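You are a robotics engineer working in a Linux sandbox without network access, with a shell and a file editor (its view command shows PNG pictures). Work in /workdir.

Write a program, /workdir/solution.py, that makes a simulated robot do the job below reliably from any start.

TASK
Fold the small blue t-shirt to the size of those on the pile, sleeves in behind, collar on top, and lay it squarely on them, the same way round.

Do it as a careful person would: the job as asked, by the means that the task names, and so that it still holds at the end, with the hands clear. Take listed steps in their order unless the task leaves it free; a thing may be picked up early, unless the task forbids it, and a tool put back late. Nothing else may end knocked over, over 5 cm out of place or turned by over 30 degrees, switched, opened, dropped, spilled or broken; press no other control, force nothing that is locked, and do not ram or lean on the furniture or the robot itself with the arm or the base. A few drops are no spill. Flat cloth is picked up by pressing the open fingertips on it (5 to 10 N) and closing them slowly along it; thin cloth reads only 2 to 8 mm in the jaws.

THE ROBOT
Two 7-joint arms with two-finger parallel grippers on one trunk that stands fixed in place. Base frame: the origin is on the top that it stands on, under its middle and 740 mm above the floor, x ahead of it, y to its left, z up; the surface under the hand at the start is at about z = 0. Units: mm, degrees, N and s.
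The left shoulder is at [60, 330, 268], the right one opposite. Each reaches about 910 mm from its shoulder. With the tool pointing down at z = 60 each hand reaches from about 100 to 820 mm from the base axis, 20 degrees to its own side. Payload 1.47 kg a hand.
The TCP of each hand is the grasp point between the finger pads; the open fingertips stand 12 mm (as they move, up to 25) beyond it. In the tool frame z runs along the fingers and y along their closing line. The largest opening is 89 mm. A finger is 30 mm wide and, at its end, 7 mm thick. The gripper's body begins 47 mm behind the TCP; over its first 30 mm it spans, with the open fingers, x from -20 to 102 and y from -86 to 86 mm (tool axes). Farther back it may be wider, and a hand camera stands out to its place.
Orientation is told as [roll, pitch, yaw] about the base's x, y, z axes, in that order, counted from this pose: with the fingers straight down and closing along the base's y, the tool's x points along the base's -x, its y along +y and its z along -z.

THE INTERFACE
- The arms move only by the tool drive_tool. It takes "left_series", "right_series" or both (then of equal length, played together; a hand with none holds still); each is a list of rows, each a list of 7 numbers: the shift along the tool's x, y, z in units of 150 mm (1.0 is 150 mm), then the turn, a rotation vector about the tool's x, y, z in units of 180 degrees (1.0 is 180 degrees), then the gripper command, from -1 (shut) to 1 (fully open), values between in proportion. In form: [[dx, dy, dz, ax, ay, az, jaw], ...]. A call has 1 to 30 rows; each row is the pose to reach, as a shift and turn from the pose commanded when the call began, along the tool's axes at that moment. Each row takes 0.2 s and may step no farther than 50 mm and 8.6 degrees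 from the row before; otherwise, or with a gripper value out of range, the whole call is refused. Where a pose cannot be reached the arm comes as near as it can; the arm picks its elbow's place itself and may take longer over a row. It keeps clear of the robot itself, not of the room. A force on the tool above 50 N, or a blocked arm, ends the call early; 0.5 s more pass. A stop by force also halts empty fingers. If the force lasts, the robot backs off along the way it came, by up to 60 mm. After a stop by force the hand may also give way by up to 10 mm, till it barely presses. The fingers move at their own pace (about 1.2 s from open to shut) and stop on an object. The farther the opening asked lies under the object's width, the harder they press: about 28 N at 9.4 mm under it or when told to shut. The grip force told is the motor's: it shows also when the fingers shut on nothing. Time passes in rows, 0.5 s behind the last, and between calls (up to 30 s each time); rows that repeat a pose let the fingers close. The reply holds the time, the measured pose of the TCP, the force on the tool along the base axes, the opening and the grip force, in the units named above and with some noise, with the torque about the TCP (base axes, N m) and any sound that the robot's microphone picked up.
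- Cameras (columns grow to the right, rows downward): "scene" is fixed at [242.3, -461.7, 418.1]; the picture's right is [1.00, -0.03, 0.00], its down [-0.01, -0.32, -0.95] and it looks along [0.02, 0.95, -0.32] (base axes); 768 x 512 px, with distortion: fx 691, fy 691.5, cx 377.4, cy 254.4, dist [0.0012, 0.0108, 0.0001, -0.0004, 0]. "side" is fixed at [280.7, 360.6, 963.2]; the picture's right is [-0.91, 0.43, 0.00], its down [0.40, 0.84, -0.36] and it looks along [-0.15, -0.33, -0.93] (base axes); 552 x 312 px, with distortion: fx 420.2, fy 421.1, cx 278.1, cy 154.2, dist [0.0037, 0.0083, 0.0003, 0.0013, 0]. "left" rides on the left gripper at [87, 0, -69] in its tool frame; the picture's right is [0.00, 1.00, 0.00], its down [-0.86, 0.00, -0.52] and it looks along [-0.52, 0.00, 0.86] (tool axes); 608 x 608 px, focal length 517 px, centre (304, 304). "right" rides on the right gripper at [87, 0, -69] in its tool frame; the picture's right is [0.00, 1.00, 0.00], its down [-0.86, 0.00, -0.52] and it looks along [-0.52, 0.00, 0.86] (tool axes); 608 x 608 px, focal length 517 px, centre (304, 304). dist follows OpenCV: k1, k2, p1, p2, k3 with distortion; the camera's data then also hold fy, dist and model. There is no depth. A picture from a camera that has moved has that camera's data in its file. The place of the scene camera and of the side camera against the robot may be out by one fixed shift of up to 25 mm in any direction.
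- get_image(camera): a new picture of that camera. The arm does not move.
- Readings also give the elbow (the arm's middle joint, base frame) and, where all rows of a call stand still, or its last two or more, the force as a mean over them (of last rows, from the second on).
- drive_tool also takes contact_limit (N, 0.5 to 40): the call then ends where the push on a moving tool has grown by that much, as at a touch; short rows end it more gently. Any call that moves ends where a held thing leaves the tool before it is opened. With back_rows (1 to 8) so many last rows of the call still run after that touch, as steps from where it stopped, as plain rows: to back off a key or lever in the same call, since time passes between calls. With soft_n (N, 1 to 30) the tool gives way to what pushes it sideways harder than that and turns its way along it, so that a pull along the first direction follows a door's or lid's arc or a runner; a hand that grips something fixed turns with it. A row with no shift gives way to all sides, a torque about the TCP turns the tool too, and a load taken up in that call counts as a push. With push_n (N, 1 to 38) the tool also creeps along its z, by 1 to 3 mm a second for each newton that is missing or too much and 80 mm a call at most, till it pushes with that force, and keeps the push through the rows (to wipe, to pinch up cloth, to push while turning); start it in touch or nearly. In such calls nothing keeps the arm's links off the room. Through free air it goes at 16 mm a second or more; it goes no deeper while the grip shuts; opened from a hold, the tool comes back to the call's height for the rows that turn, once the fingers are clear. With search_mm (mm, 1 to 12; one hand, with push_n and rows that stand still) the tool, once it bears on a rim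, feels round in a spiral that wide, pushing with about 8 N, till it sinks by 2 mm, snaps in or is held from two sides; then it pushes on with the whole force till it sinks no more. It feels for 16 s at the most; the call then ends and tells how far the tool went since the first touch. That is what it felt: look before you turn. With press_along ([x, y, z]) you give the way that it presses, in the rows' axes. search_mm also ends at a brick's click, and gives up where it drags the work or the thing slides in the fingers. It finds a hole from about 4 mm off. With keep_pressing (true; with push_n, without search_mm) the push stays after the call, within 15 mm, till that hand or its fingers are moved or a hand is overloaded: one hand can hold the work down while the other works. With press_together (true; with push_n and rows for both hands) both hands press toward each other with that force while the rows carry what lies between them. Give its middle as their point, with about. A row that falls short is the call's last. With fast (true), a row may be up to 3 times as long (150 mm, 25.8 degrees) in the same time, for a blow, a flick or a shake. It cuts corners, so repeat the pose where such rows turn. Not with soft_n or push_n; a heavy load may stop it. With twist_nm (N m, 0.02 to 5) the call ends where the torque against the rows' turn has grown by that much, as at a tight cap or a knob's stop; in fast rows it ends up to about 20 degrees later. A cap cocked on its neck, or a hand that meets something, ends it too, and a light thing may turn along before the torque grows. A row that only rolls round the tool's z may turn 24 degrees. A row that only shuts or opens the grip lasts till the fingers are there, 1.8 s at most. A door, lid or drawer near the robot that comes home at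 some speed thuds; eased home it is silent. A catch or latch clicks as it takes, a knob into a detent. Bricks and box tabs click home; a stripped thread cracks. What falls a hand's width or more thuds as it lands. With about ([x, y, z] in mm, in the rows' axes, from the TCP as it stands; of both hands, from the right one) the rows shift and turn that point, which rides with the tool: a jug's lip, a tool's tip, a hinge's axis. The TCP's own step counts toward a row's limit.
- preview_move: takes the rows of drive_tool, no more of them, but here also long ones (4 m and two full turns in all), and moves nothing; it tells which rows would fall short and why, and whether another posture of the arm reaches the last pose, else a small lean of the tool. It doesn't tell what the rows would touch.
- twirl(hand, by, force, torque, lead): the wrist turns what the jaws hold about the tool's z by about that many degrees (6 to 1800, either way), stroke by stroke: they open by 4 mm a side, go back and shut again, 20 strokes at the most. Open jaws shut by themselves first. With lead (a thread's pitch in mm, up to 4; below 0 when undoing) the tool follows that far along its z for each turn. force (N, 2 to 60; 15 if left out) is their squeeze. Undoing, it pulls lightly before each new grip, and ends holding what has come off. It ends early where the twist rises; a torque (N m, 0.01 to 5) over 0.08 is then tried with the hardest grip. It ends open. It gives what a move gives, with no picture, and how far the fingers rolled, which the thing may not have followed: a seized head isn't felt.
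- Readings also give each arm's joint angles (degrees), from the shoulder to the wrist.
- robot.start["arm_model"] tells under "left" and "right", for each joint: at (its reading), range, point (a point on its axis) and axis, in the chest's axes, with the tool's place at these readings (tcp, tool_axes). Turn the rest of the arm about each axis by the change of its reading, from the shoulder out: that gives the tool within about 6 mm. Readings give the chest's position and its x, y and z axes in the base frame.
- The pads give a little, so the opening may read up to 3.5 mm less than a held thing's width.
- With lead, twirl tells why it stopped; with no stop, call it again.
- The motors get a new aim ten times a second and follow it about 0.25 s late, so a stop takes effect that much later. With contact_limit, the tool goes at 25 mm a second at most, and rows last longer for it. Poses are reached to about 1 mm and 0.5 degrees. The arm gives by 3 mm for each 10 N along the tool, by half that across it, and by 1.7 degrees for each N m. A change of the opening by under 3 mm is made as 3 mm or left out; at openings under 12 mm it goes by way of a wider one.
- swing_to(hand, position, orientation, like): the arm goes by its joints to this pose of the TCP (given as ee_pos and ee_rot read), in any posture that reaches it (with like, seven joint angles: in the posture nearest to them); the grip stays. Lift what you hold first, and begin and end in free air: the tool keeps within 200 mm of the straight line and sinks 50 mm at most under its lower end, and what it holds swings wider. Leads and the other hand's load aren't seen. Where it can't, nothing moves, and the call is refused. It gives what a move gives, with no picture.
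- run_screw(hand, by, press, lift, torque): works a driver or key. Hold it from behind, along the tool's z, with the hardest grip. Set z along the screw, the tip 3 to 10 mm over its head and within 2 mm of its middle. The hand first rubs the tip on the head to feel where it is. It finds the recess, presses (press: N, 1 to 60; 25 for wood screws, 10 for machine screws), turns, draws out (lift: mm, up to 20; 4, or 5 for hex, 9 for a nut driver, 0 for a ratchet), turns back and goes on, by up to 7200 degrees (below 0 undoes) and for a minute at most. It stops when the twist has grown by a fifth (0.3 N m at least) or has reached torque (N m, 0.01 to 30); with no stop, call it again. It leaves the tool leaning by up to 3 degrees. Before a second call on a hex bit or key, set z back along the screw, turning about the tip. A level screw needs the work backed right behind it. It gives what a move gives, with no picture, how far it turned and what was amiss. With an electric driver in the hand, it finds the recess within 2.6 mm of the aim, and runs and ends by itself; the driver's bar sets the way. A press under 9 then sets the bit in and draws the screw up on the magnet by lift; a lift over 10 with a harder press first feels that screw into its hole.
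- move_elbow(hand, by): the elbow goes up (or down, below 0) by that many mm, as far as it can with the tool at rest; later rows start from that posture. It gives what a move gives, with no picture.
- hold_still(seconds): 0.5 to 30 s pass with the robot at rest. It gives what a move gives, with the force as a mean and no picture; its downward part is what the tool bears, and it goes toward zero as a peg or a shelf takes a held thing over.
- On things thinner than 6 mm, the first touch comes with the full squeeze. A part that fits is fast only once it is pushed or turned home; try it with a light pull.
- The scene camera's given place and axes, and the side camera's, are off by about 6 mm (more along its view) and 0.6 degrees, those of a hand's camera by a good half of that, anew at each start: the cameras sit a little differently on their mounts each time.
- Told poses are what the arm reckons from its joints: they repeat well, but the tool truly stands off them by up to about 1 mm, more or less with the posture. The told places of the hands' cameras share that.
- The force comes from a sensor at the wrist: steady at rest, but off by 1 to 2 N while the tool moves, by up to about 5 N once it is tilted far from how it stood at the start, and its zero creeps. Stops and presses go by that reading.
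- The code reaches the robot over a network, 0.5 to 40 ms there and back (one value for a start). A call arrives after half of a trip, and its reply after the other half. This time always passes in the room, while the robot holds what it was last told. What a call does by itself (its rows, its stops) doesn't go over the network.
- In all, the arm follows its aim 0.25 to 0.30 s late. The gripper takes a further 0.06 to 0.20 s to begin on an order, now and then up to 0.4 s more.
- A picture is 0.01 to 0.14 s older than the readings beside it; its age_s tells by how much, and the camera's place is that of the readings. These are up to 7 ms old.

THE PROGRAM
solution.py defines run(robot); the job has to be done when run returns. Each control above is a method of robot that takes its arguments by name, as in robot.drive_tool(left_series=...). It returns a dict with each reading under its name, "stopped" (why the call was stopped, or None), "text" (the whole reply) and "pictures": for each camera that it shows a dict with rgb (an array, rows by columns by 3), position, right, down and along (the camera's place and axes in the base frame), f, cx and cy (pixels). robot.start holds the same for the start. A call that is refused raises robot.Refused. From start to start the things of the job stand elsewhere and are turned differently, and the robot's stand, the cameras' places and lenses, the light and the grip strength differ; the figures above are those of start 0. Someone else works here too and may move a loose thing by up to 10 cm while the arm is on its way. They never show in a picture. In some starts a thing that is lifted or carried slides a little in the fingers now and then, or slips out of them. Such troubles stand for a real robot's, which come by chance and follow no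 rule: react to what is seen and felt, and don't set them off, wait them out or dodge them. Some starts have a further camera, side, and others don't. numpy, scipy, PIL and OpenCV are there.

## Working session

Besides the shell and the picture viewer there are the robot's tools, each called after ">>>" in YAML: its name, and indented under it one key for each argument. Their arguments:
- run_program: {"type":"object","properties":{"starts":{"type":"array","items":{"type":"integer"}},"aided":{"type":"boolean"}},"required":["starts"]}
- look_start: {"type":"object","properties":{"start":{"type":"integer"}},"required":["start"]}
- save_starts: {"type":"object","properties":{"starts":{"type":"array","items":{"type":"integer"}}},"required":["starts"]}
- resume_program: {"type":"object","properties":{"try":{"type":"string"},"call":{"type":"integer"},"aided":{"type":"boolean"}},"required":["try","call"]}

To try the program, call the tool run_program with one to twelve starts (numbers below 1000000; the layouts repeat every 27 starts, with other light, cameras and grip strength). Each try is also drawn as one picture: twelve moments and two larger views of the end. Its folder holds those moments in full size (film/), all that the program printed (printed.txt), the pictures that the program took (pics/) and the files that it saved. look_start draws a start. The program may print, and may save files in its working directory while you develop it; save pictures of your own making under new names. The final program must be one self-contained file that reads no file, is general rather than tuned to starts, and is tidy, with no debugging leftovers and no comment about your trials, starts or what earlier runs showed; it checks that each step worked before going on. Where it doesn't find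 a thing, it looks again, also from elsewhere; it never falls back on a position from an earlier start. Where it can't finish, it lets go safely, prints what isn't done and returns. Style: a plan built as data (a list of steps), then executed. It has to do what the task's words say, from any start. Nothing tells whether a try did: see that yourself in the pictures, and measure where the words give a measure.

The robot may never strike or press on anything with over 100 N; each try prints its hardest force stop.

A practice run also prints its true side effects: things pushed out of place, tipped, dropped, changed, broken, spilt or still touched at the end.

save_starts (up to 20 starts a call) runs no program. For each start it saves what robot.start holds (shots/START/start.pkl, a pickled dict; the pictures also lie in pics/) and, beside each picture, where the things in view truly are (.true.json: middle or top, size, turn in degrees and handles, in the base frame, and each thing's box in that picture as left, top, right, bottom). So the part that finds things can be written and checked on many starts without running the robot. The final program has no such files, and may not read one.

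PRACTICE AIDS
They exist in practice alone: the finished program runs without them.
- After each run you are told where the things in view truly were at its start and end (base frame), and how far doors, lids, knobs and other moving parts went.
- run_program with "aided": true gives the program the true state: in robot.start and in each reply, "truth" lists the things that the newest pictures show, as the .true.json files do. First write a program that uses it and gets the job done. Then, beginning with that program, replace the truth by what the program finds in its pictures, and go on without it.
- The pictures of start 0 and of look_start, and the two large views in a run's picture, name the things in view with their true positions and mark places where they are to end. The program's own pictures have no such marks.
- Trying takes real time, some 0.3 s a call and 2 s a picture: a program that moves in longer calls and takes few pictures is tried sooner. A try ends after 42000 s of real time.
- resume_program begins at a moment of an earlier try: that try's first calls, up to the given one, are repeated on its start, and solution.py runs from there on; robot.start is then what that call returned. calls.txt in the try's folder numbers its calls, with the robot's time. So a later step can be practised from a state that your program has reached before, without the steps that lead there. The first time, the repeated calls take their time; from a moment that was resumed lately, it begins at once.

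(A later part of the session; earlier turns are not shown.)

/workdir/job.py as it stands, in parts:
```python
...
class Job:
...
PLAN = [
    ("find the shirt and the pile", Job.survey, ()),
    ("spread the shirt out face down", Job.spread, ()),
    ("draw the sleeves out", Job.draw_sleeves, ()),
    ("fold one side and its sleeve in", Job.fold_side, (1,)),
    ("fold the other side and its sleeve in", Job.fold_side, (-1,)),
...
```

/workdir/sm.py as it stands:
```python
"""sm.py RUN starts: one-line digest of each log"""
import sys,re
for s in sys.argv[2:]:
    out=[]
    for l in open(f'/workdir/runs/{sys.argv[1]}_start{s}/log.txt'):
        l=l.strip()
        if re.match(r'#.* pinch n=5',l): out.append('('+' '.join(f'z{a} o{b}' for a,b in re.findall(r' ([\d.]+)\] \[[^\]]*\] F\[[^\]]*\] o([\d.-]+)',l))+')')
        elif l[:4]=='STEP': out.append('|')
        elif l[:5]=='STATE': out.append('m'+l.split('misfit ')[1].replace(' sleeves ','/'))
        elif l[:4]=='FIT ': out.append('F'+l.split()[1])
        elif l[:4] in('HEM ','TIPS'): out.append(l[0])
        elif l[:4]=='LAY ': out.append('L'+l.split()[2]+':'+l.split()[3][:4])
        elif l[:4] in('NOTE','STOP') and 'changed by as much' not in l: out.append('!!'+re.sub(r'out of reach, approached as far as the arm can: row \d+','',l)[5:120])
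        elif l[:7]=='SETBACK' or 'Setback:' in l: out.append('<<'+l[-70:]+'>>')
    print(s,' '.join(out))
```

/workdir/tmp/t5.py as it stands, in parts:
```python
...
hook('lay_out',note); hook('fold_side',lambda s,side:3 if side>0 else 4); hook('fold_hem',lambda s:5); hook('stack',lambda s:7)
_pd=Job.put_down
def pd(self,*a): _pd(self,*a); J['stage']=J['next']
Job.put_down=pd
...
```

```bash
cd /workdir; python3 - <<'E'
s=open('/workdir/tmp/t5.py').read()
s=s.replace("_pd=Job.put_down\n","PLAN[:]=[(n,{'fold_side':Job.fold_side,'fold_hem':Job.fold_hem,'stack':Job.stack}.get(f.__name__,f),a) for n,f,a in PLAN]\n_pd=Job.put_down\n")
open('/workdir/tmp/t5.py','w').write(s)
E
(WHY=-20 python3 tmp/t5.py 18 10 15 11 24 1 4 6 7 8 12 14 17 > tmp/a.txt &  WHY=-20 python3 tmp/t5.py 5 2 0 9 13 16 23 25 20 19 21 22 26 3 > tmp/b.txt; wait); cat tmp/a.txt tmp/b.txt | grep -v 'File\|Traceback (\|^$'
```

```text
18 cpu 6 sim 112 T:15.0 F:15 L:15.0 H:15.0 F:15 L:15.0 F:22 F:18 F:21 F:25 F:11 ['SITE [566.   72.3] 4.765440489064214 [15.  22.  25.  18.2]']
10 cpu 6 sim 113 T:11.25 F:11 L:11.25 H:11.25 F:11 L:11.25 F:22 F:22 F:21 F:25 F:7 ['SITE [ 572.3 -118.8] -10.919140638539119 [11.2 24.1 21.8 23.8]']
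15 cpu 14 sim 123 T:3.021 F:3 L:-0.21 H:3.021 F:3 L:-0.42 F:13 F:19 F:8 F:-13 F:22 F:20 ['SITE [489.1 163.3] 16.90749046296837 [ 3.  -7.2 18.2 -4.3]']
11 cpu 14 sim 133 T:1.616 F:2 L:2.776 H:1.616 F:2 L:4.0 F:25 F:24 F:2 F:18 F:-5 F:22 F:15 ['SITE [638.6 279.2] -21.882977656802456 [ 1.6  0.9 13.   1.3]']
24 cpu 6 sim 111 T:11.25 F:11 L:11.25 H:11.25 F:11 L:11.25 F:25 F:25 F:21 F:25 F:16 ['SITE [596.6 139.6] 10.398189798053323 [11.2 22.5 25.  25. ]']
1 cpu 6 sim 120 T:11.25 F:11 L:11.25 H:11.25 F:11 L:11.25 F:19 F:-2 F:25 F:21 F:25 F:12 ['SITE [577.9  96.6] 10.587976881776688 [11.2 24.2 21.8 12.4]']
4 cpu 6 sim 113 T:11.25 F:11 L:11.25 H:11.25 F:11 L:11.25 F:25 F:25 F:22 F:25 F:-4 ['SITE [ 604.4 -155. ] -13.917911766907693 [11.2 21.9 25.  25. ]']
6 cpu 6 sim 110 T:11.25 F:11 L:11.25 H:11.25 F:11 L:11.25 F:25 F:25 F:19 F:25 F:18 ['SITE [600.  157.7] 10.980130877626047 [11.2 20.  25.  25. ]']
7 cpu 6 sim 121 T:11.25 F:11 L:11.25 H:11.25 F:11 L:11.25 F:25 F:25 F:22 F:10 F:25 F:20 ['SITE [573.  185.9] 9.732145026967043 [11.2 10.  15.  21.8]']
8 cpu 6 sim 111 T:11.25 F:11 L:11.25 H:11.25 F:11 L:11.25 F:25 F:22 F:22 F:25 F:11 ['SITE [582.4 145.4] 12.890251152080042 [11.2 22.5 25.  25. ]']
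12 cpu 5 sim 112 T:15.0 F:15 L:15.0 H:15.0 F:15 L:15.0 F:22 F:18 F:22 F:25 F:12 ['SITE [568.   59.3] 5.6573530948028665 [15.  25.  21.8 21.8]']
14 cpu 6 sim 112 T:11.5 F:12 L:11.5 H:11.5 F:12 L:11.5 F:25 F:25 F:22 F:25 F:12 ['SITE [613.  30.] 0.0 [11.5 25.  25.  25. ]']
17 cpu 6 sim 115 T:11.25 F:11 L:11.25 H:11.25 F:11 L:11.25 F:9 F:25 F:9 F:25 F:14 ['SITE [576.9 144.7] 27.45066562350921 [11.2 12.5 11.2 24.7]']
5 cpu 12 sim 124 T:7.75 F:8 L:7.75 H:7.75 F:8 L:6.769 F:13 F:25 F:18 F:9 F:5 F:13 ['SITE [ 636.7 -224.5] 11.313976371224904 [ 7.8 11.3 13.4 10. ]']
2 cpu 7 sim 114 T:11.25 F:11 L:11.25 H:11.25 F:11 L:11.25 F:25 F:25 F:22 F:25 F:1 ['SITE [ 604.4 -155. ] -13.917911766907693 [11.2 21.9 25.  25. ]']
0 cpu 13 sim 121 T:4.723 F:5 L:4.356 H:4.723 F:5 L:5.552 F:25 F:25 F:17 F:-7 F:22 F:12 ['SITE [596.8 205.1] 2.571321654733267 [ 4.7 -3.8 15.  14.6]']
9 cpu 13 sim 114 T:14.5 F:14 L:14.5 H:14.5 F:14 L:14.5 F:18 F:18 F:10 F:25 F:20 ['SITE [474.8 285.3] 31.64135289902298 [14.5 10.1 18.2 17.5]']
13 cpu 11 sim 116 T:11.50 F:12 L:12.10 H:11.50 F:12 L:4.512 F:14 F:18 F:10 F:25 F:22 ['SITE [471.1 296. ] 32.12093809087089 [11.5 10.2 15.7 20. ]']
16 cpu 12 sim 123 T:14.5 F:14 L:14.5 H:14.5 F:14 L:14.5 F:18 F:-12 F:20 F:6 F:25 F:19 ['SITE [518.5 250.5] 27.756041430388215 [14.5 10.  20.  10.4]']
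23 cpu 12 sim 116 T:14.5 F:14 L:14.5 H:14.5 F:14 L:14.5 F:18 F:18 F:10 F:25 F:20 ['SITE [476.5 285.4] 32.09419694883522 [14.5 10.2 18.  16.2]']
25 cpu 6 sim 112 T:11.25 F:11 L:11.25 H:11.25 F:11 L:11.25 F:22 F:18 F:8 F:25 F:12 ['SITE [ 578.  -149.9] -28.687442865910622 [11.2 12.5 22.3 17.4]']
20 cpu 7 sim 123 T:11.5 F:12 L:11.5 H:11.5 F:12 L:11.5 F:11 F:25 F:20 F:10 F:25 F:12 ['SITE [581.3  85.7] -3.6507354518929644 [11.5 10.  15.  10.4]']
19 cpu 6 sim 111 T:11.5 F:12 L:11.5 H:11.5 F:12 L:11.5 F:25 F:22 F:21 F:25 F:17 ['SITE [583.  60.] 0.0 [11.5 20.  25.  21.2]']
21 cpu 6 sim 112 T:11.5 F:12 L:11.5 H:11.5 F:12 L:11.5 F:25 F:25 F:22 F:25 F:12 ['SITE [622.9   7.1] 1.453740714343764 [11.5 25.  25.  23.8]']
22 cpu 6 sim 112 T:15.0 F:15 L:15.0 H:15.0 F:15 L:15.0 F:18 F:17 F:16 F:25 F:12 ['SITE [555.   43.8] 2.8749380760334833 [15.  18.6 21.8 17.6]']
26 cpu 6 sim 110 T:11.25 F:11 L:11.25 H:11.25 F:11 L:11.25 F:20 F:22 F:16 F:25 F:19 ['SITE [585.3 134.2] 6.541900485625378 [11.2 15.  20.  21.8]']
3 cpu 6 sim 111 T:11.21 F:11 L:11.25 H:11.21 F:11 L:11.25 F:25 F:25 F:22 F:25 F:14 ['SITE [598.2 120.3] 11.847953597686402 [11.2 25.  25.  25. ]']
```

>>> run_program:
  starts: [24,12,18,21,22,3,10,9,15,0,11,5]
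  aided: true

```text
start 24: the program ran to its end; ended at 117 s after 85 calls; force stops 0; side effects: wear tee is still touched; picture: runs/014_start24/film.png
truly, at the start (base frame, mm): small blue t-shirt middle [325.0, 50.0, 26.0], its own corners (two of the hem, then the upper outer ends) [[342.0, 40.0, 1.0], [318.0, 103.0, 1.0], [303.0, 142.0, 5.0], [378.0, -34.0, 1.0]], the middle of its top edge [344.0, 163.0, 1.0], 24% lying open; folded blue t-shirt middle [363.0, -308.0, 52.0], turned -77.0 degrees; folded blue t-shirt middle [368.0, -299.0, 31.0], turned -76.0 degrees; folded blue t-shirt middle [364.0, -305.0, 10.0], turned -79.0 degrees; clothes basket middle [454.0, 510.0, 25.0], turned -90.0 degrees; washing powder box middle [699.0, 520.0, 65.0], turned -85.0 degrees
truly, at the end (base frame, mm): small blue t-shirt middle [367.0, 43.0, 7.0], its own corners (two of the hem, then the upper outer ends) [[165.0, -95.0, 3.0], [152.0, 39.0, 7.0], [487.0, 55.0, 15.0], [460.0, 89.0, 21.0]], the middle of its top edge [567.0, 79.0, 2.0], 59% lying open; folded blue t-shirt middle [368.0, -299.0, 31.0], turned -76.0 degrees; folded blue t-shirt middle [364.0, -305.0, 10.0], turned -79.0 degrees; folded blue t-shirt middle [363.0, -308.0, 52.0], turned -77.0 degrees
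                  ~~~~~~~~~~^^^^^^^^^^^^^^^^^^^^^^^^^^^^
  File "solution.py", line 885, in pinch
    self.check_hold(paths)
    ~~~~~~~~~~~~~~~^^^^^^^
  File "solution.py", line 891, in check_hold
    raise Setback(f"the {hand} hand holds no cloth")
<run_path>.Setback: the left hand holds no cloth

start 12: the program ran to its end; ended at 113 s after 91 calls; force stops 0; side effects: none; picture: runs/014_start12/film.png
truly, at the start (base frame, mm): small blue t-shirt middle [313.0, -3.0, 26.0], its own corners (two of the hem, then the upper outer ends) [[331.0, -7.0, 1.0], [289.0, 45.0, 1.0], [262.0, 77.0, 5.0], [389.0, -65.0, 1.0]], the middle of its top edge [295.0, 111.0, 1.0], 24% lying open; folded blue t-shirt middle [290.0, -360.0, 52.0], turned -77.0 degrees; folded blue t-shirt middle [296.0, -350.0, 31.0], turned -76.0 degrees; folded blue t-shirt middle [292.0, -356.0, 10.0], turned -79.0 degrees; clothes basket middle [404.0, 460.0, 25.0], turned -90.0 degrees
truly, at the end (base frame, mm): small blue t-shirt middle [413.0, -28.0, 8.0], its own corners (two of the hem, then the upper outer ends) [[210.0, -155.0, 5.0], [224.0, -52.0, 12.0], [504.0, -33.0, 8.0], [438.0, -41.0, 25.0]], the middle of its top edge [605.0, 13.0, 2.0], 53% lying open
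1107, in fold_side
    self.put_down(self.pinch(self.room.single_fit(path)), 30)
                  ~~~~~~~~~~^^^^^^^^^^^^^^^^^^^^^^^^^^^^
  File "solution.py", line 880, in pinch
    raise Setback("the arms have no room for the next move")
<run_path>.Setback: the arms have no room for the next move

start 18: the program ran to its end; ended at 124 s after 76 calls; force stops 0; side effects: none; picture: runs/014_start18/film.png
truly, at the start (base frame, mm): small blue t-shirt middle [321.0, 2.0, 26.0], its own corners (two of the hem, then the upper outer ends) [[340.0, 3.0, 1.0], [286.0, 42.0, 1.0], [251.0, 66.0, 5.0], [411.0, -38.0, 1.0]], the middle of its top edge [274.0, 107.0, 1.0], 24% lying open; folded blue t-shirt middle [290.0, -366.0, 52.0], turned -65.0 degrees; folded blue t-shirt middle [292.0, -364.0, 31.0], turned -64.0 degrees; folded blue t-shirt middle [290.0, -371.0, 10.0], turned -66.0 degrees; clothes basket middle [454.0, 510.0, 25.0], turned -90.0 degrees
truly, at the end (base frame, mm): small blue t-shirt middle [359.0, 166.0, 11.0], its own corners (two of the hem, then the upper outer ends) [[136.0, 82.0, 2.0], [207.0, 274.0, 5.0], [476.0, 264.0, 15.0], [449.0, 41.0, 1.0]], the middle of its top edge [536.0, 152.0, 20.0], 65% lying open; folded blue t-shirt middle [290.0, -366.0, 52.0], turned -65.0 degrees
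on.py", line 1232, in run
    _run(Spy(robot))
    ~~~~^^^^^^^^^^^^
  File "solution.py", line 1184, in run
    step(job, *arguments)
    ~~~~^^^^^^^^^^^^^^^^^
  File "solution.py", line 1035, in spread
    raise Setback("the shirt does not lie flat")
<run_path>.Setback: the shirt does not lie flat

start 21: the program ran to its end; ended at 100 s after 73 calls; force stops 0; side effects: wear tee is still touched; picture: runs/014_start21/film.png
truly, at the start (base frame, mm): small blue t-shirt middle [300.0, -40.0, 26.0], its own corners (two of the hem, then the upper outer ends) [[318.0, -45.0, 1.0], [278.0, 9.0, 1.0], [253.0, 42.0, 5.0], [373.0, -106.0, 1.0]], the middle of its top edge [288.0, 74.0, 1.0], 24% lying open; folded blue t-shirt middle [349.0, -353.0, 52.0], turned -67.0 degrees; folded blue t-shirt middle [352.0, -350.0, 31.0], turned -66.0 degrees; folded blue t-shirt middle [350.0, -356.0, 10.0], turned -68.0 degrees; clothes basket middle [454.0, 410.0, 25.0], turned -90.0 degrees
truly, at the end (base frame, mm): small blue t-shirt middle [414.0, -63.0, 6.0], its own corners (two of the hem, then the upper outer ends) [[218.0, -215.0, 19.0], [185.0, 46.0, 2.0], [507.0, -59.0, 21.0], [546.0, -251.0, 4.0]], the middle of its top edge [600.0, -4.0, 2.0], 76% lying open; folded blue t-shirt middle [349.0, -353.0, 52.0], turned -67.0 degrees; folded blue t-shirt middle [352.0, -350.0, 31.0], turned -66.0 degrees; clothes basket middle [454.0, 410.0, 25.0], turned -90.0 degrees; folded blue t-shirt middle [350.0, -356.0, 10.0], turned -68.0 degrees
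                  ~~~~~~~~~~^^^^^^^^^^^^^^^^^^^^^^^^^^^^
  File "solution.py", line 885, in pinch
    self.check_hold(paths)
    ~~~~~~~~~~~~~~~^^^^^^^
  File "solution.py", line 891, in check_hold
    raise Setback(f"the {hand} hand holds no cloth")
<run_path>.Setback: the left hand holds no cloth

start 22: the program ran to its end; ended at 119 s after 73 calls; force stops 0; side effects: none; picture: runs/014_start22/film.png
truly, at the start (base frame, mm): small blue t-shirt middle [327.0, 69.0, 26.0], its own corners (two of the hem, then the upper outer ends) [[344.0, 62.0, 1.0], [309.0, 120.0, 1.0], [287.0, 155.0, 5.0], [394.0, -3.0, 1.0]], the middle of its top edge [324.0, 184.0, 1.0], 24% lying open; folded blue t-shirt middle [367.0, -391.0, 52.0], turned -75.0 degrees; folded blue t-shirt middle [372.0, -383.0, 31.0], turned -73.0 degrees; clothes basket middle [454.0, 510.0, 25.0], turned -90.0 degrees; folded blue t-shirt middle [368.0, -388.0, 10.0], turned -76.0 degrees
truly, at the end (base frame, mm): small blue t-shirt middle [368.0, 39.0, 4.0], its own corners (two of the hem, then the upper outer ends) [[595.0, -108.0, 2.0], [593.0, 185.0, 12.0], [252.0, 274.0, 7.0], [259.0, -170.0, 2.0]], the middle of its top edge [167.0, 42.0, 2.0], 94% lying open
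on.py", line 1232, in run
    _run(Spy(robot))
    ~~~~^^^^^^^^^^^^
  File "solution.py", line 1184, in run
    step(job, *arguments)
    ~~~~^^^^^^^^^^^^^^^^^
  File "solution.py", line 1035, in spread
    raise Setback("the shirt does not lie flat")
<run_path>.Setback: the shirt does not lie flat

start 3: the program ran to its end; ended at 100 s after 75 calls; force stops 0; side effects: wear tee is still touched; picture: runs/014_start3/film.png
truly, at the start (base frame, mm): small blue t-shirt middle [343.0, 5.0, 26.0], its own corners (two of the hem, then the upper outer ends) [[358.0, -7.0, 1.0], [342.0, 58.0, 1.0], [331.0, 99.0, 5.0], [386.0, -84.0, 1.0]], the middle of its top edge [375.0, 115.0, 1.0], 24% lying open; folded blue t-shirt middle [378.0, -311.0, 52.0], turned -103.0 degrees; folded blue t-shirt middle [384.0, -314.0, 31.0], turned -102.0 degrees; folded blue t-shirt middle [377.0, -317.0, 10.0], turned -105.0 degrees; clothes basket middle [454.0, 510.0, 25.0], turned -90.0 degrees
truly, at the end (base frame, mm): small blue t-shirt middle [400.0, 72.0, 5.0], its own corners (two of the hem, then the upper outer ends) [[233.0, -109.0, 23.0], [162.0, 148.0, 6.0], [499.0, 100.0, 18.0], [567.0, -99.0, 7.0]], the middle of its top edge [582.0, 156.0, 3.0], 80% lying open
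                 ~~~~~~~~~~^^^^^^^^^^^^^^^^^^^^^^^^^^^^
  File "solution.py", line 885, in pinch
    self.check_hold(paths)
    ~~~~~~~~~~~~~~~^^^^^^^
  File "solution.py", line 891, in check_hold
    raise Setback(f"the {hand} hand holds no cloth")
<run_path>.Setback: the right hand holds no cloth

start 10: the program ran to its end; ended at 186 s after 138 calls; force stops 0; side effects: none; picture: runs/014_start10/film.png
truly, at the start (base frame, mm): small blue t-shirt middle [346.0, -134.0, 26.0], its own corners (two of the hem, then the upper outer ends) [[360.0, -147.0, 1.0], [351.0, -81.0, 1.0], [346.0, -39.0, 5.0], [378.0, -227.0, 1.0]], the middle of its top edge [391.0, -28.0, 1.0], 24% lying open; folded blue t-shirt middle [232.0, -480.0, 52.0], turned -89.0 degrees; folded blue t-shirt middle [240.0, -474.0, 31.0], turned -88.0 degrees; clothes basket middle [454.0, 310.0, 25.0], turned -90.0 degrees
truly, at the end (base frame, mm): small blue t-shirt middle [224.0, -474.0, 76.0], its own corners (two of the hem, then the upper outer ends) [[306.0, -370.0, 64.0], [313.0, -583.0, 69.0], [295.0, -456.0, 68.0], [260.0, -491.0, 67.0]], the middle of its top edge [345.0, -466.0, 64.0], 30% lying open; folded blue t-shirt middle [232.0, -480.0, 52.0], turned -89.0 degrees; folded blue t-shirt middle [240.0, -474.0, 31.0], turned -88.0 degrees; folded blue t-shirt middle [232.0, -482.0, 10.0], turned -91.0 degrees
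e 909, in put_down
    self.park()
    ~~~~~~~~~^^
  File "solution.py", line 869, in park
    self.travel(PARKED)
    ~~~~~~~~~~~^^^^^^^^
  File "solution.py", line 866, in travel
    raise Setback("the hands do not get where they should")
<run_path>.Setback: the hands do not get where they should

start 9: the program ran to its end; ended at 99 s after 62 calls; force stops 0; side effects: wear tee is still touched; picture: runs/014_start9/film.png
truly, at the start (base frame, mm): small blue t-shirt middle [403.0, 135.0, 26.0], its own corners (two of the hem, then the upper outer ends) [[420.0, 127.0, 1.0], [388.0, 186.0, 1.0], [367.0, 223.0, 5.0], [466.0, 59.0, 1.0]], the middle of its top edge [406.0, 250.0, 1.0], 24% lying open; folded blue t-shirt middle [435.0, -130.0, 52.0], turned -111.0 degrees; folded blue t-shirt middle [440.0, -128.0, 31.0], turned -110.0 degrees; folded blue t-shirt middle [432.0, -130.0, 10.0], turned -112.0 degrees; clothes basket middle [454.0, 660.0, 25.0], turned -90.0 degrees
truly, at the end (base frame, mm): small blue t-shirt middle [414.0, 222.0, 5.0], its own corners (two of the hem, then the upper outer ends) [[170.0, 299.0, 9.0], [344.0, 462.0, 4.0], [483.0, 142.0, 18.0], [352.0, 1.0, 12.0]], the middle of its top edge [574.0, 96.0, 2.0], 79% lying open; clothes basket middle [454.0, 660.0, 25.0], turned -90.0 degrees; washing powder box middle [699.0, 670.0, 65.0], turned -85.0 degrees
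                  ~~~~~~~~~~^^^^^^^^^^^^^^^^^^^^^^^^^^^^
  File "solution.py", line 885, in pinch
    self.check_hold(paths)
    ~~~~~~~~~~~~~~~^^^^^^^
  File "solution.py", line 891, in check_hold
    raise Setback(f"the {hand} hand holds no cloth")
<run_path>.Setback: the left hand holds no cloth

start 15: the program ran to its end; ended at 125 s after 79 calls; force stops 0; side effects: none; picture: runs/014_start15/film.png
truly, at the start (base frame, mm): small blue t-shirt middle [162.0, 74.0, 26.0], its own corners (two of the hem, then the upper outer ends) [[179.0, 65.0, 1.0], [153.0, 127.0, 1.0], [136.0, 165.0, 5.0], [218.0, -7.0, 1.0]], the middle of its top edge [177.0, 188.0, 1.0], 24% lying open; folded blue t-shirt middle [280.0, -231.0, 52.0], turned -99.0 degrees; folded blue t-shirt middle [285.0, -233.0, 31.0], turned -98.0 degrees; folded blue t-shirt middle [279.0, -240.0, 10.0], turned -101.0 degrees; washing powder box middle [499.0, 520.0, 65.0], turned -85.0 degrees
truly, at the end (base frame, mm): small blue t-shirt middle [237.0, 119.0, 6.0], its own corners (two of the hem, then the upper outer ends) [[423.0, -33.0, 2.0], [446.0, 252.0, 3.0], [161.0, 264.0, 1.0], [134.0, -93.0, 17.0]], the middle of its top edge [54.0, 153.0, 17.0], 86% lying open
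on.py", line 1232, in run
    _run(Spy(robot))
    ~~~~^^^^^^^^^^^^
  File "solution.py", line 1184, in run
    step(job, *arguments)
    ~~~~^^^^^^^^^^^^^^^^^
  File "solution.py", line 1035, in spread
    raise Setback("the shirt does not lie flat")
<run_path>.Setback: the shirt does not lie flat

start 0: the program ran to its end; ended at 82 s after 54 calls; force stops 0; side effects: wear tee is still touched; picture: runs/014_start0/film.png
truly, at the start (base frame, mm): small blue t-shirt middle [292.0, 147.0, 26.0], its own corners (two of the hem, then the upper outer ends) [[309.0, 139.0, 1.0], [279.0, 199.0, 1.0], [260.0, 237.0, 5.0], [353.0, 70.0, 1.0]], the middle of its top edge [299.0, 262.0, 1.0], 24% lying open; folded blue t-shirt middle [315.0, -107.0, 52.0], turned -70.0 degrees; clothes basket middle [354.0, 660.0, 25.0], turned -90.0 degrees; folded blue t-shirt middle [318.0, -103.0, 31.0], turned -68.0 degrees; folded blue t-shirt middle [316.0, -109.0, 10.0], turned -71.0 degrees; washing powder box middle [599.0, 670.0, 65.0], turned -85.0 degrees
truly, at the end (base frame, mm): small blue t-shirt middle [429.0, 197.0, 4.0], its own corners (two of the hem, then the upper outer ends) [[221.0, 55.0, 18.0], [215.0, 322.0, 8.0], [537.0, 421.0, 13.0], [522.0, -13.0, 4.0]], the middle of its top edge [624.0, 200.0, 2.0], 94% lying open; washing powder box middle [599.0, 670.0, 65.0], turned -85.0 degrees; clothes basket middle [354.0, 660.0, 25.0], turned -90.0 degrees; folded blue t-shirt middle [318.0, -103.0, 31.0], turned -68.0 degrees; folded blue t-shirt middle [315.0, -107.0, 52.0], turned -70.0 degrees
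h(together), 30)
                  ~~~~~~~~~~^^^^^^^^^^
  File "solution.py", line 885, in pinch
    self.check_hold(paths)
    ~~~~~~~~~~~~~~~^^^^^^^
  File "solution.py", line 891, in check_hold
    raise Setback(f"the {hand} hand holds no cloth")
<run_path>.Setback: the right hand holds no cloth

start 11: the program ran to its end; ended at 128 s after 74 calls; force stops 0; side effects: wear tee is still touched; picture: runs/014_start11/film.png
truly, at the start (base frame, mm): small blue t-shirt middle [419.0, 197.0, 26.0], its own corners (two of the hem, then the upper outer ends) [[433.0, 184.0, 1.0], [425.0, 250.0, 1.0], [419.0, 292.0, 5.0], [450.0, 104.0, 1.0]], the middle of its top edge [465.0, 303.0, 1.0], 24% lying open; folded blue t-shirt middle [410.0, -46.0, 52.0], turned -93.0 degrees; folded blue t-shirt middle [415.0, -43.0, 31.0], turned -92.0 degrees; folded blue t-shirt middle [409.0, -51.0, 10.0], turned -94.0 degrees; clothes basket middle [454.0, 710.0, 25.0], turned -90.0 degrees
truly, at the end (base frame, mm): small blue t-shirt middle [500.0, 284.0, 3.0], its own corners (two of the hem, then the upper outer ends) [[227.0, 335.0, 12.0], [458.0, 558.0, 8.0], [745.0, 375.0, 7.0], [407.0, 46.0, 16.0]], the middle of its top edge [638.0, 147.0, 2.0], 99% lying open; washing powder box middle [699.0, 720.0, 65.0], turned -85.0 degrees; clothes basket middle [454.0, 710.0, 25.0], turned -90.0 degrees
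                  ~~~~~~~~~~^^^^^^^^^^^^^^^^^^^^^^^^^^^^
  File "solution.py", line 885, in pinch
    self.check_hold(paths)
    ~~~~~~~~~~~~~~~^^^^^^^
  File "solution.py", line 891, in check_hold
    raise Setback(f"the {hand} hand holds no cloth")
<run_path>.Setback: the left hand holds no cloth

start 5: the program ran to its end; ended at 132 s after 92 calls; force stops 0; side effects: none; picture: runs/014_start5/film.png
truly, at the start (base frame, mm): small blue t-shirt middle [401.0, 285.0, 26.0], its own corners (two of the hem, then the upper outer ends) [[419.0, 282.0, 1.0], [373.0, 331.0, 1.0], [344.0, 361.0, 5.0], [481.0, 228.0, 1.0]], the middle of its top edge [374.0, 397.0, 1.0], 24% lying open; folded blue t-shirt middle [231.0, 9.0, 52.0], turned -117.0 degrees; folded blue t-shirt middle [236.0, 15.0, 31.0], turned -116.0 degrees; clothes basket middle [454.0, 760.0, 25.0], turned -90.0 degrees; folded blue t-shirt middle [228.0, 12.0, 10.0], turned -118.0 degrees
truly, at the end (base frame, mm): small blue t-shirt middle [545.0, 345.0, 7.0], its own corners (two of the hem, then the upper outer ends) [[377.0, 162.0, 8.0], [317.0, 411.0, 6.0], [659.0, 369.0, 21.0], [639.0, 166.0, 1.0]], the middle of its top edge [719.0, 394.0, 2.0], 71% lying open; clothes basket middle [454.0, 760.0, 25.0], turned -90.0 degrees
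                  ~~~~~~~~~~^^^^^^^^^^^^^^^^^^^^^^^^^^^^
  File "solution.py", line 885, in pinch
    self.check_hold(paths)
    ~~~~~~~~~~~~~~~^^^^^^^
  File "solution.py", line 891, in check_hold
    raise Setback(f"the {hand} hand holds no cloth")
<run_path>.Setback: the left hand holds no cloth
```

```bash
cd /workdir; python3 sm.py 014 24 12 18 21 22 3 10 9 15 0 11 5; rm -f tmp/s.png; python3 stg.py 014 0 8 0.45 24 12 18 21 22 3
```

```text
24 | | m50.44/-38.0 T F11 (z26.3 o4.8 z27.2 o6.4) L270:11.2 m18.16/18.0 H F11 (z26.9 o3.6 z28.5 o3.6) L265:11.2 m0.46/68.0 | | F22 (z27.3 o2.8 z26.8 o2.4) | F4 (z29.9 o4.0) F25 (z25.7 o0.0) <<<run_path>.Setback: the left hand holds no cloth>>
12 | | m50.44/-38.0 T F12 (z27.3 o4.5 z28.2 o7.5) L267:11.5 m19.1/18.0 H F12 (z26.7 o2.4 z27.1 o3.9) L274:11.5 m0.54/38.0 | F25 (z27.7 o3.6 z27.3 o3.3) | F25 (z27.3 o3.3 z26.5 o3.3) | F25 (z26.1 o3.9) F-32 <<<run_path>.Setback: the arms have no room for the next move>>
18 | | m50.44/-38.0 T F11 (z26.6 o4.7 z30.9 o4.3) L269:11.2 m21.6/-10.0 H F11 (z27.4 o3.1 z27.5 o2.7) L321:11.2 m5.12/42.0 H F11 (z30.2 o5.9 z26.9 o3.1) L276:11.2 m4.64/34.0 H F11 (z27.1 o2.3 z27.0 o3.1) L292:11.2 m4.32/-46.0 <<<run_path>.Setback: the shirt does not lie flat>>
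21 | | m45.83/-52.0 T F12 (z27.0 o5.6 z27.7 o6.0) L268:11.5 m18.16/2.0 H F12 (z26.9 o2.8 z28.4 o3.6) L263:11.5 m0.53/30.0 | F22 (z26.7 o4.0 z29.4 o3.6) | F25 (z26.8 o4.4) F25 (z27.6 o0.0) <<<run_path>.Setback: the left hand holds no cloth>>
22 | | m50.44/-42.0 T F11 (z26.7 o4.8 z27.9 o6.8) L280:11.2 m18.16/-2.0 H F11 (z28.7 o3.7 z26.9 o3.1) L238:11.2 m1.96/-64.0 H H F25 (z27.0 o2.7 z27.2 o4.1) L272:25.0 m1.18/58.0 H H F25 (z27.3 o2.7 z27.1 o3.1) L262:25.0 m0.48/68.0 <<<run_path>.Setback: the shirt does not lie flat>>
3 | | m43.47/-50.0 T F11 (z27.0 o3.9 z27.3 o7.2) L265:11.2 m18.16/-8.0 H F11 (z26.9 o3.9 z27.2 o3.6) L264:11.2 m0.5/46.0 | F24 (z26.8 o2.4 z27.5 o3.6) | F25 (z27.1 o2.1) F25 (z27.1 o0.0) <<<run_path>.Setback: the right hand holds no cloth>>
10 | | m43.41/-52.0 T F11 (z26.4 o5.6 z27.6 o5.3) L270:11.2 m18.16/-4.0 H F11 (z27.1 o3.1 z27.0 o3.1) L270:11.2 m0.32/32.0 | F21 (z26.7 o2.8 z26.9 o2.8) | F25 (z26.7 o2.5 z27.3 o3.1) | F25 (z27.0 o3.1 z26.9 o3.1) | F22 (z28.5 o4.0 z28.8 o3.1) | F25 (z30.9 o3.7) | F5 (z33.9 o4.0 z32.3 o5.3) !!left hand  (row 1: the arm would meet the other arm; short by 77.0 mm and 10.0 degrees) <<<run_path>.Setback: the hands do not get where they should>>
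9 | | m43.4/-50.0 T F11 (z27.7 o4.0 z27.2 o7.2) L272:11.2 !!right hand  (row 7: the arm would meet the other arm; short by 30.0 mm and 0.0 degrees) m18.16/10.0 H F11 (z27.2 o2.8 z27.0 o3.2) L273:11.2 m0.47/80.0 | | F25 (z27.4 o3.6) F22 (z27.4 o0.0) <<<run_path>.Setback: the left hand holds no cloth>>
15 | | m50.44/-40.0 T F-9 (z29.2 o4.5 z27.7 o7.0) L273:9.04 m18.16/-20.0 H F12 (z26.4 o3.5 z28.2 o3.8) L271:10.1 m0.76/72.0 H F-6 (z29.7 o2.6 z29.5 o3.8) L280:5.53 m0.52/48.0 H F12 (z26.6 o2.6 z27.2 o3.5) L288:1.30 m1.26/36.0 <<<run_path>.Setback: the shirt does not lie flat>>
0 | | m50.44/-42.0 T F0 (z28.0 o4.3 z30.2 o7.3) L264:-1.4 m9.04/-10.0 H F0 (z26.7 o2.4 z30.2 o2.7) L263:-1.6 m0.48/72.0 | | F16 !!right hand  (row 3: the arm would meet the robot's body; short by 33.0 mm and 0.0 degrees) (z26.4 o3.5 z43.1 o0.0) <<<run_path>.Setback: the right hand holds no cloth>>
11 | | m50.44/-32.0 T F8 (z26.2 o3.9 z28.5 o7.6) L269:7.75 m18.16/12.0 H F8 (z27.2 o3.1 z26.8 o3.6) L268:7.75 m0.63/50.0 H F4 (z29.1 o2.0 z28.6 o2.8) L288:2.57 m0.6/68.0 | F-20 (z28.4 o2.0 z30.3 o2.5) | F15 (z29.9 o0.0) <<<run_path>.Setback: the left hand holds no cloth>>
5 | | m45.78/-52.0 T F4 (z26.8 o4.0 z27.2 o5.1) L243:-2.5 m18.16/-14.0 H F4 (z26.8 o2.5 z27.1 o3.2) L255:1.46 m0.49/22.0 | F25 (z26.9 o4.8 z28.5 o4.4) F22 (z26.7 o3.6 z28.6 o2.9) | F-3 (z27.1 o3.2) F25 (z25.0 o0.0) <<<run_path>.Setback: the left hand holds no cloth>>
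```

View /workdir/tmp/s.png

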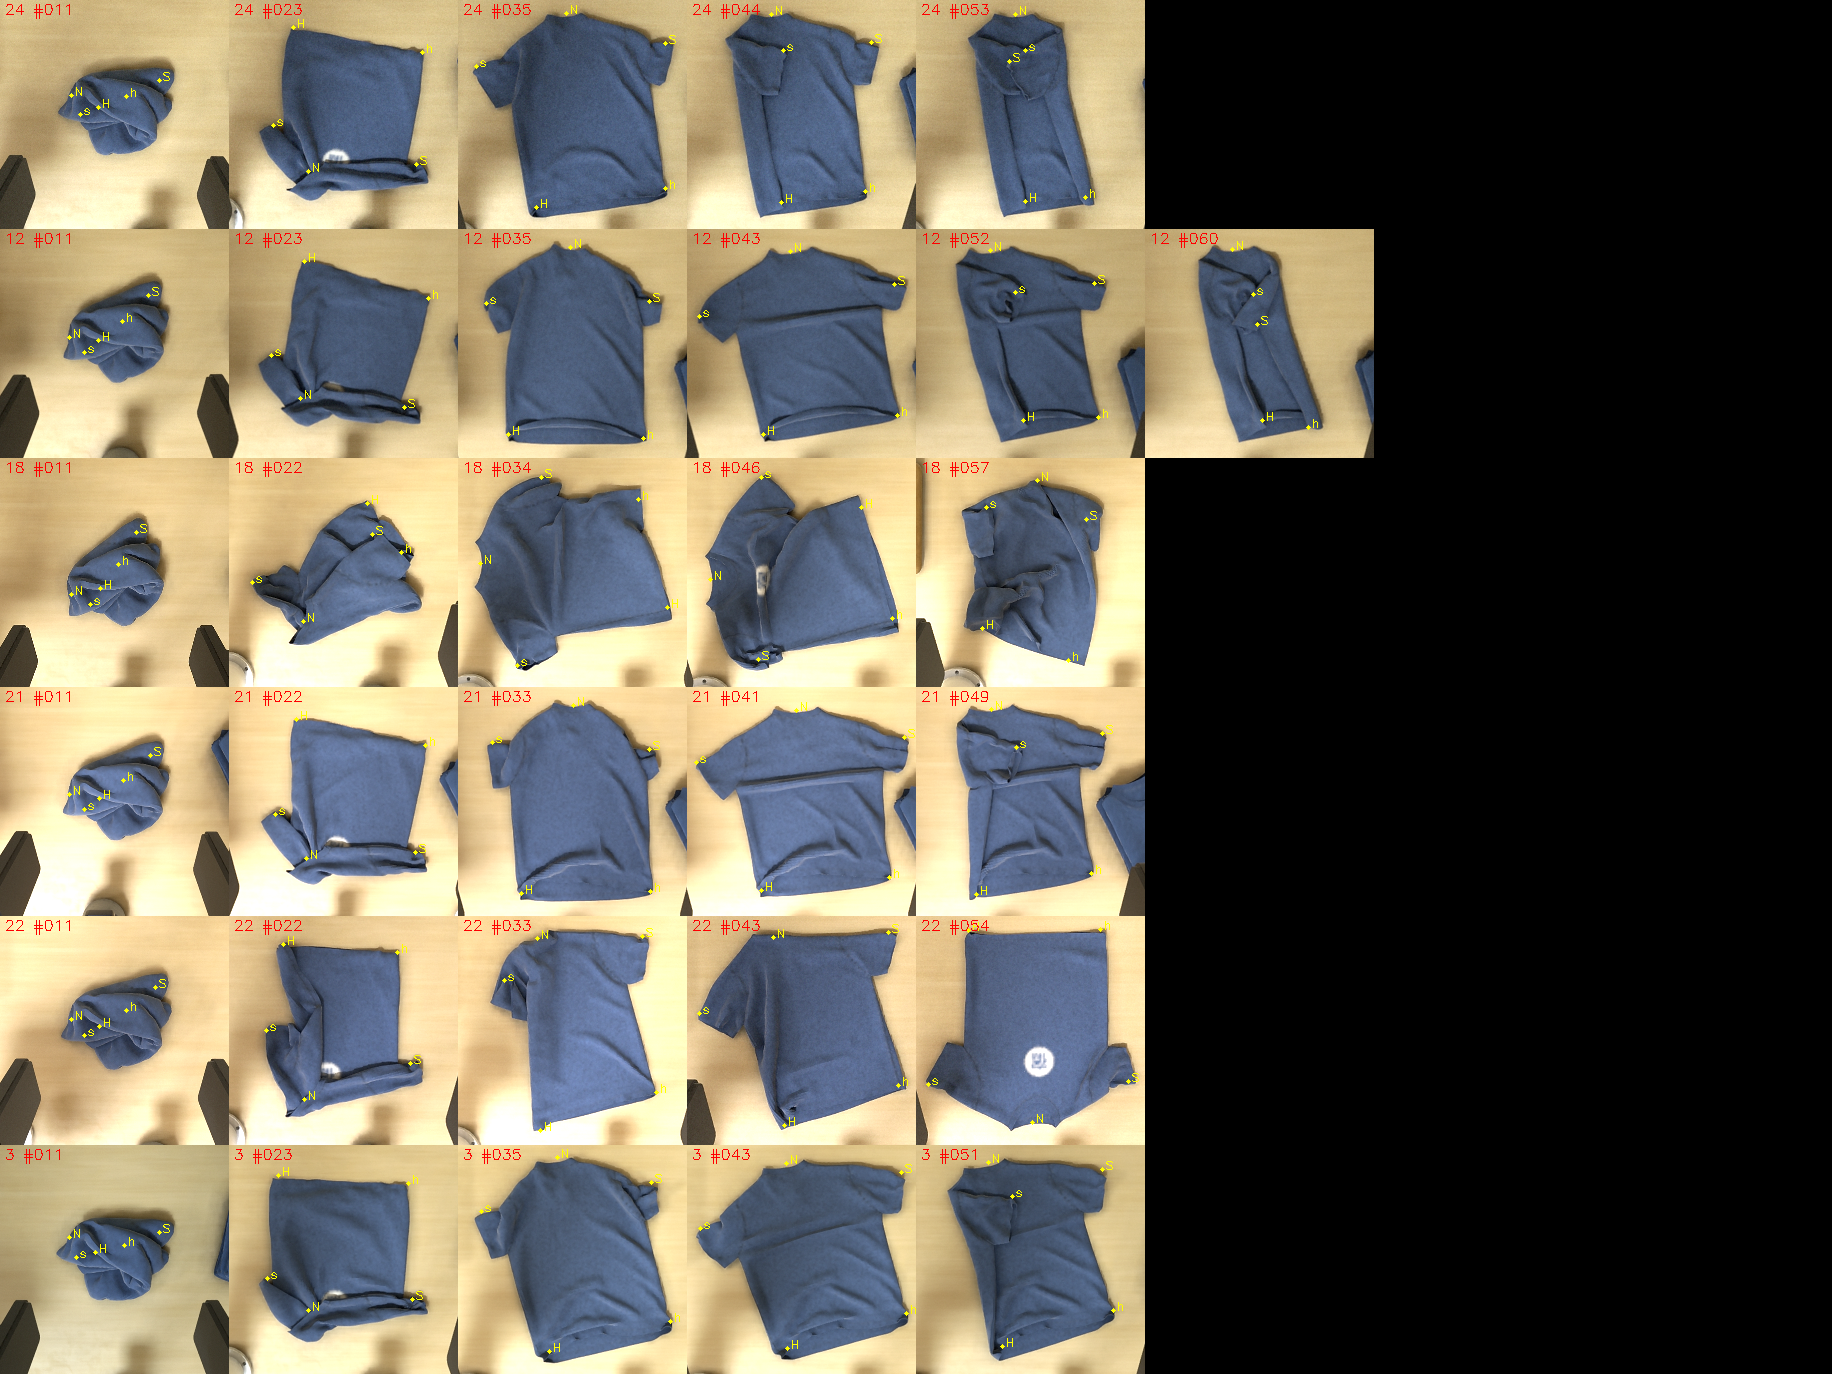

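```bash
cd /workdir; rm -f tmp/s.png; python3 stg.py 014 1 9 0.45 10 9 15 0 11 5
```

```text
(no output)
```

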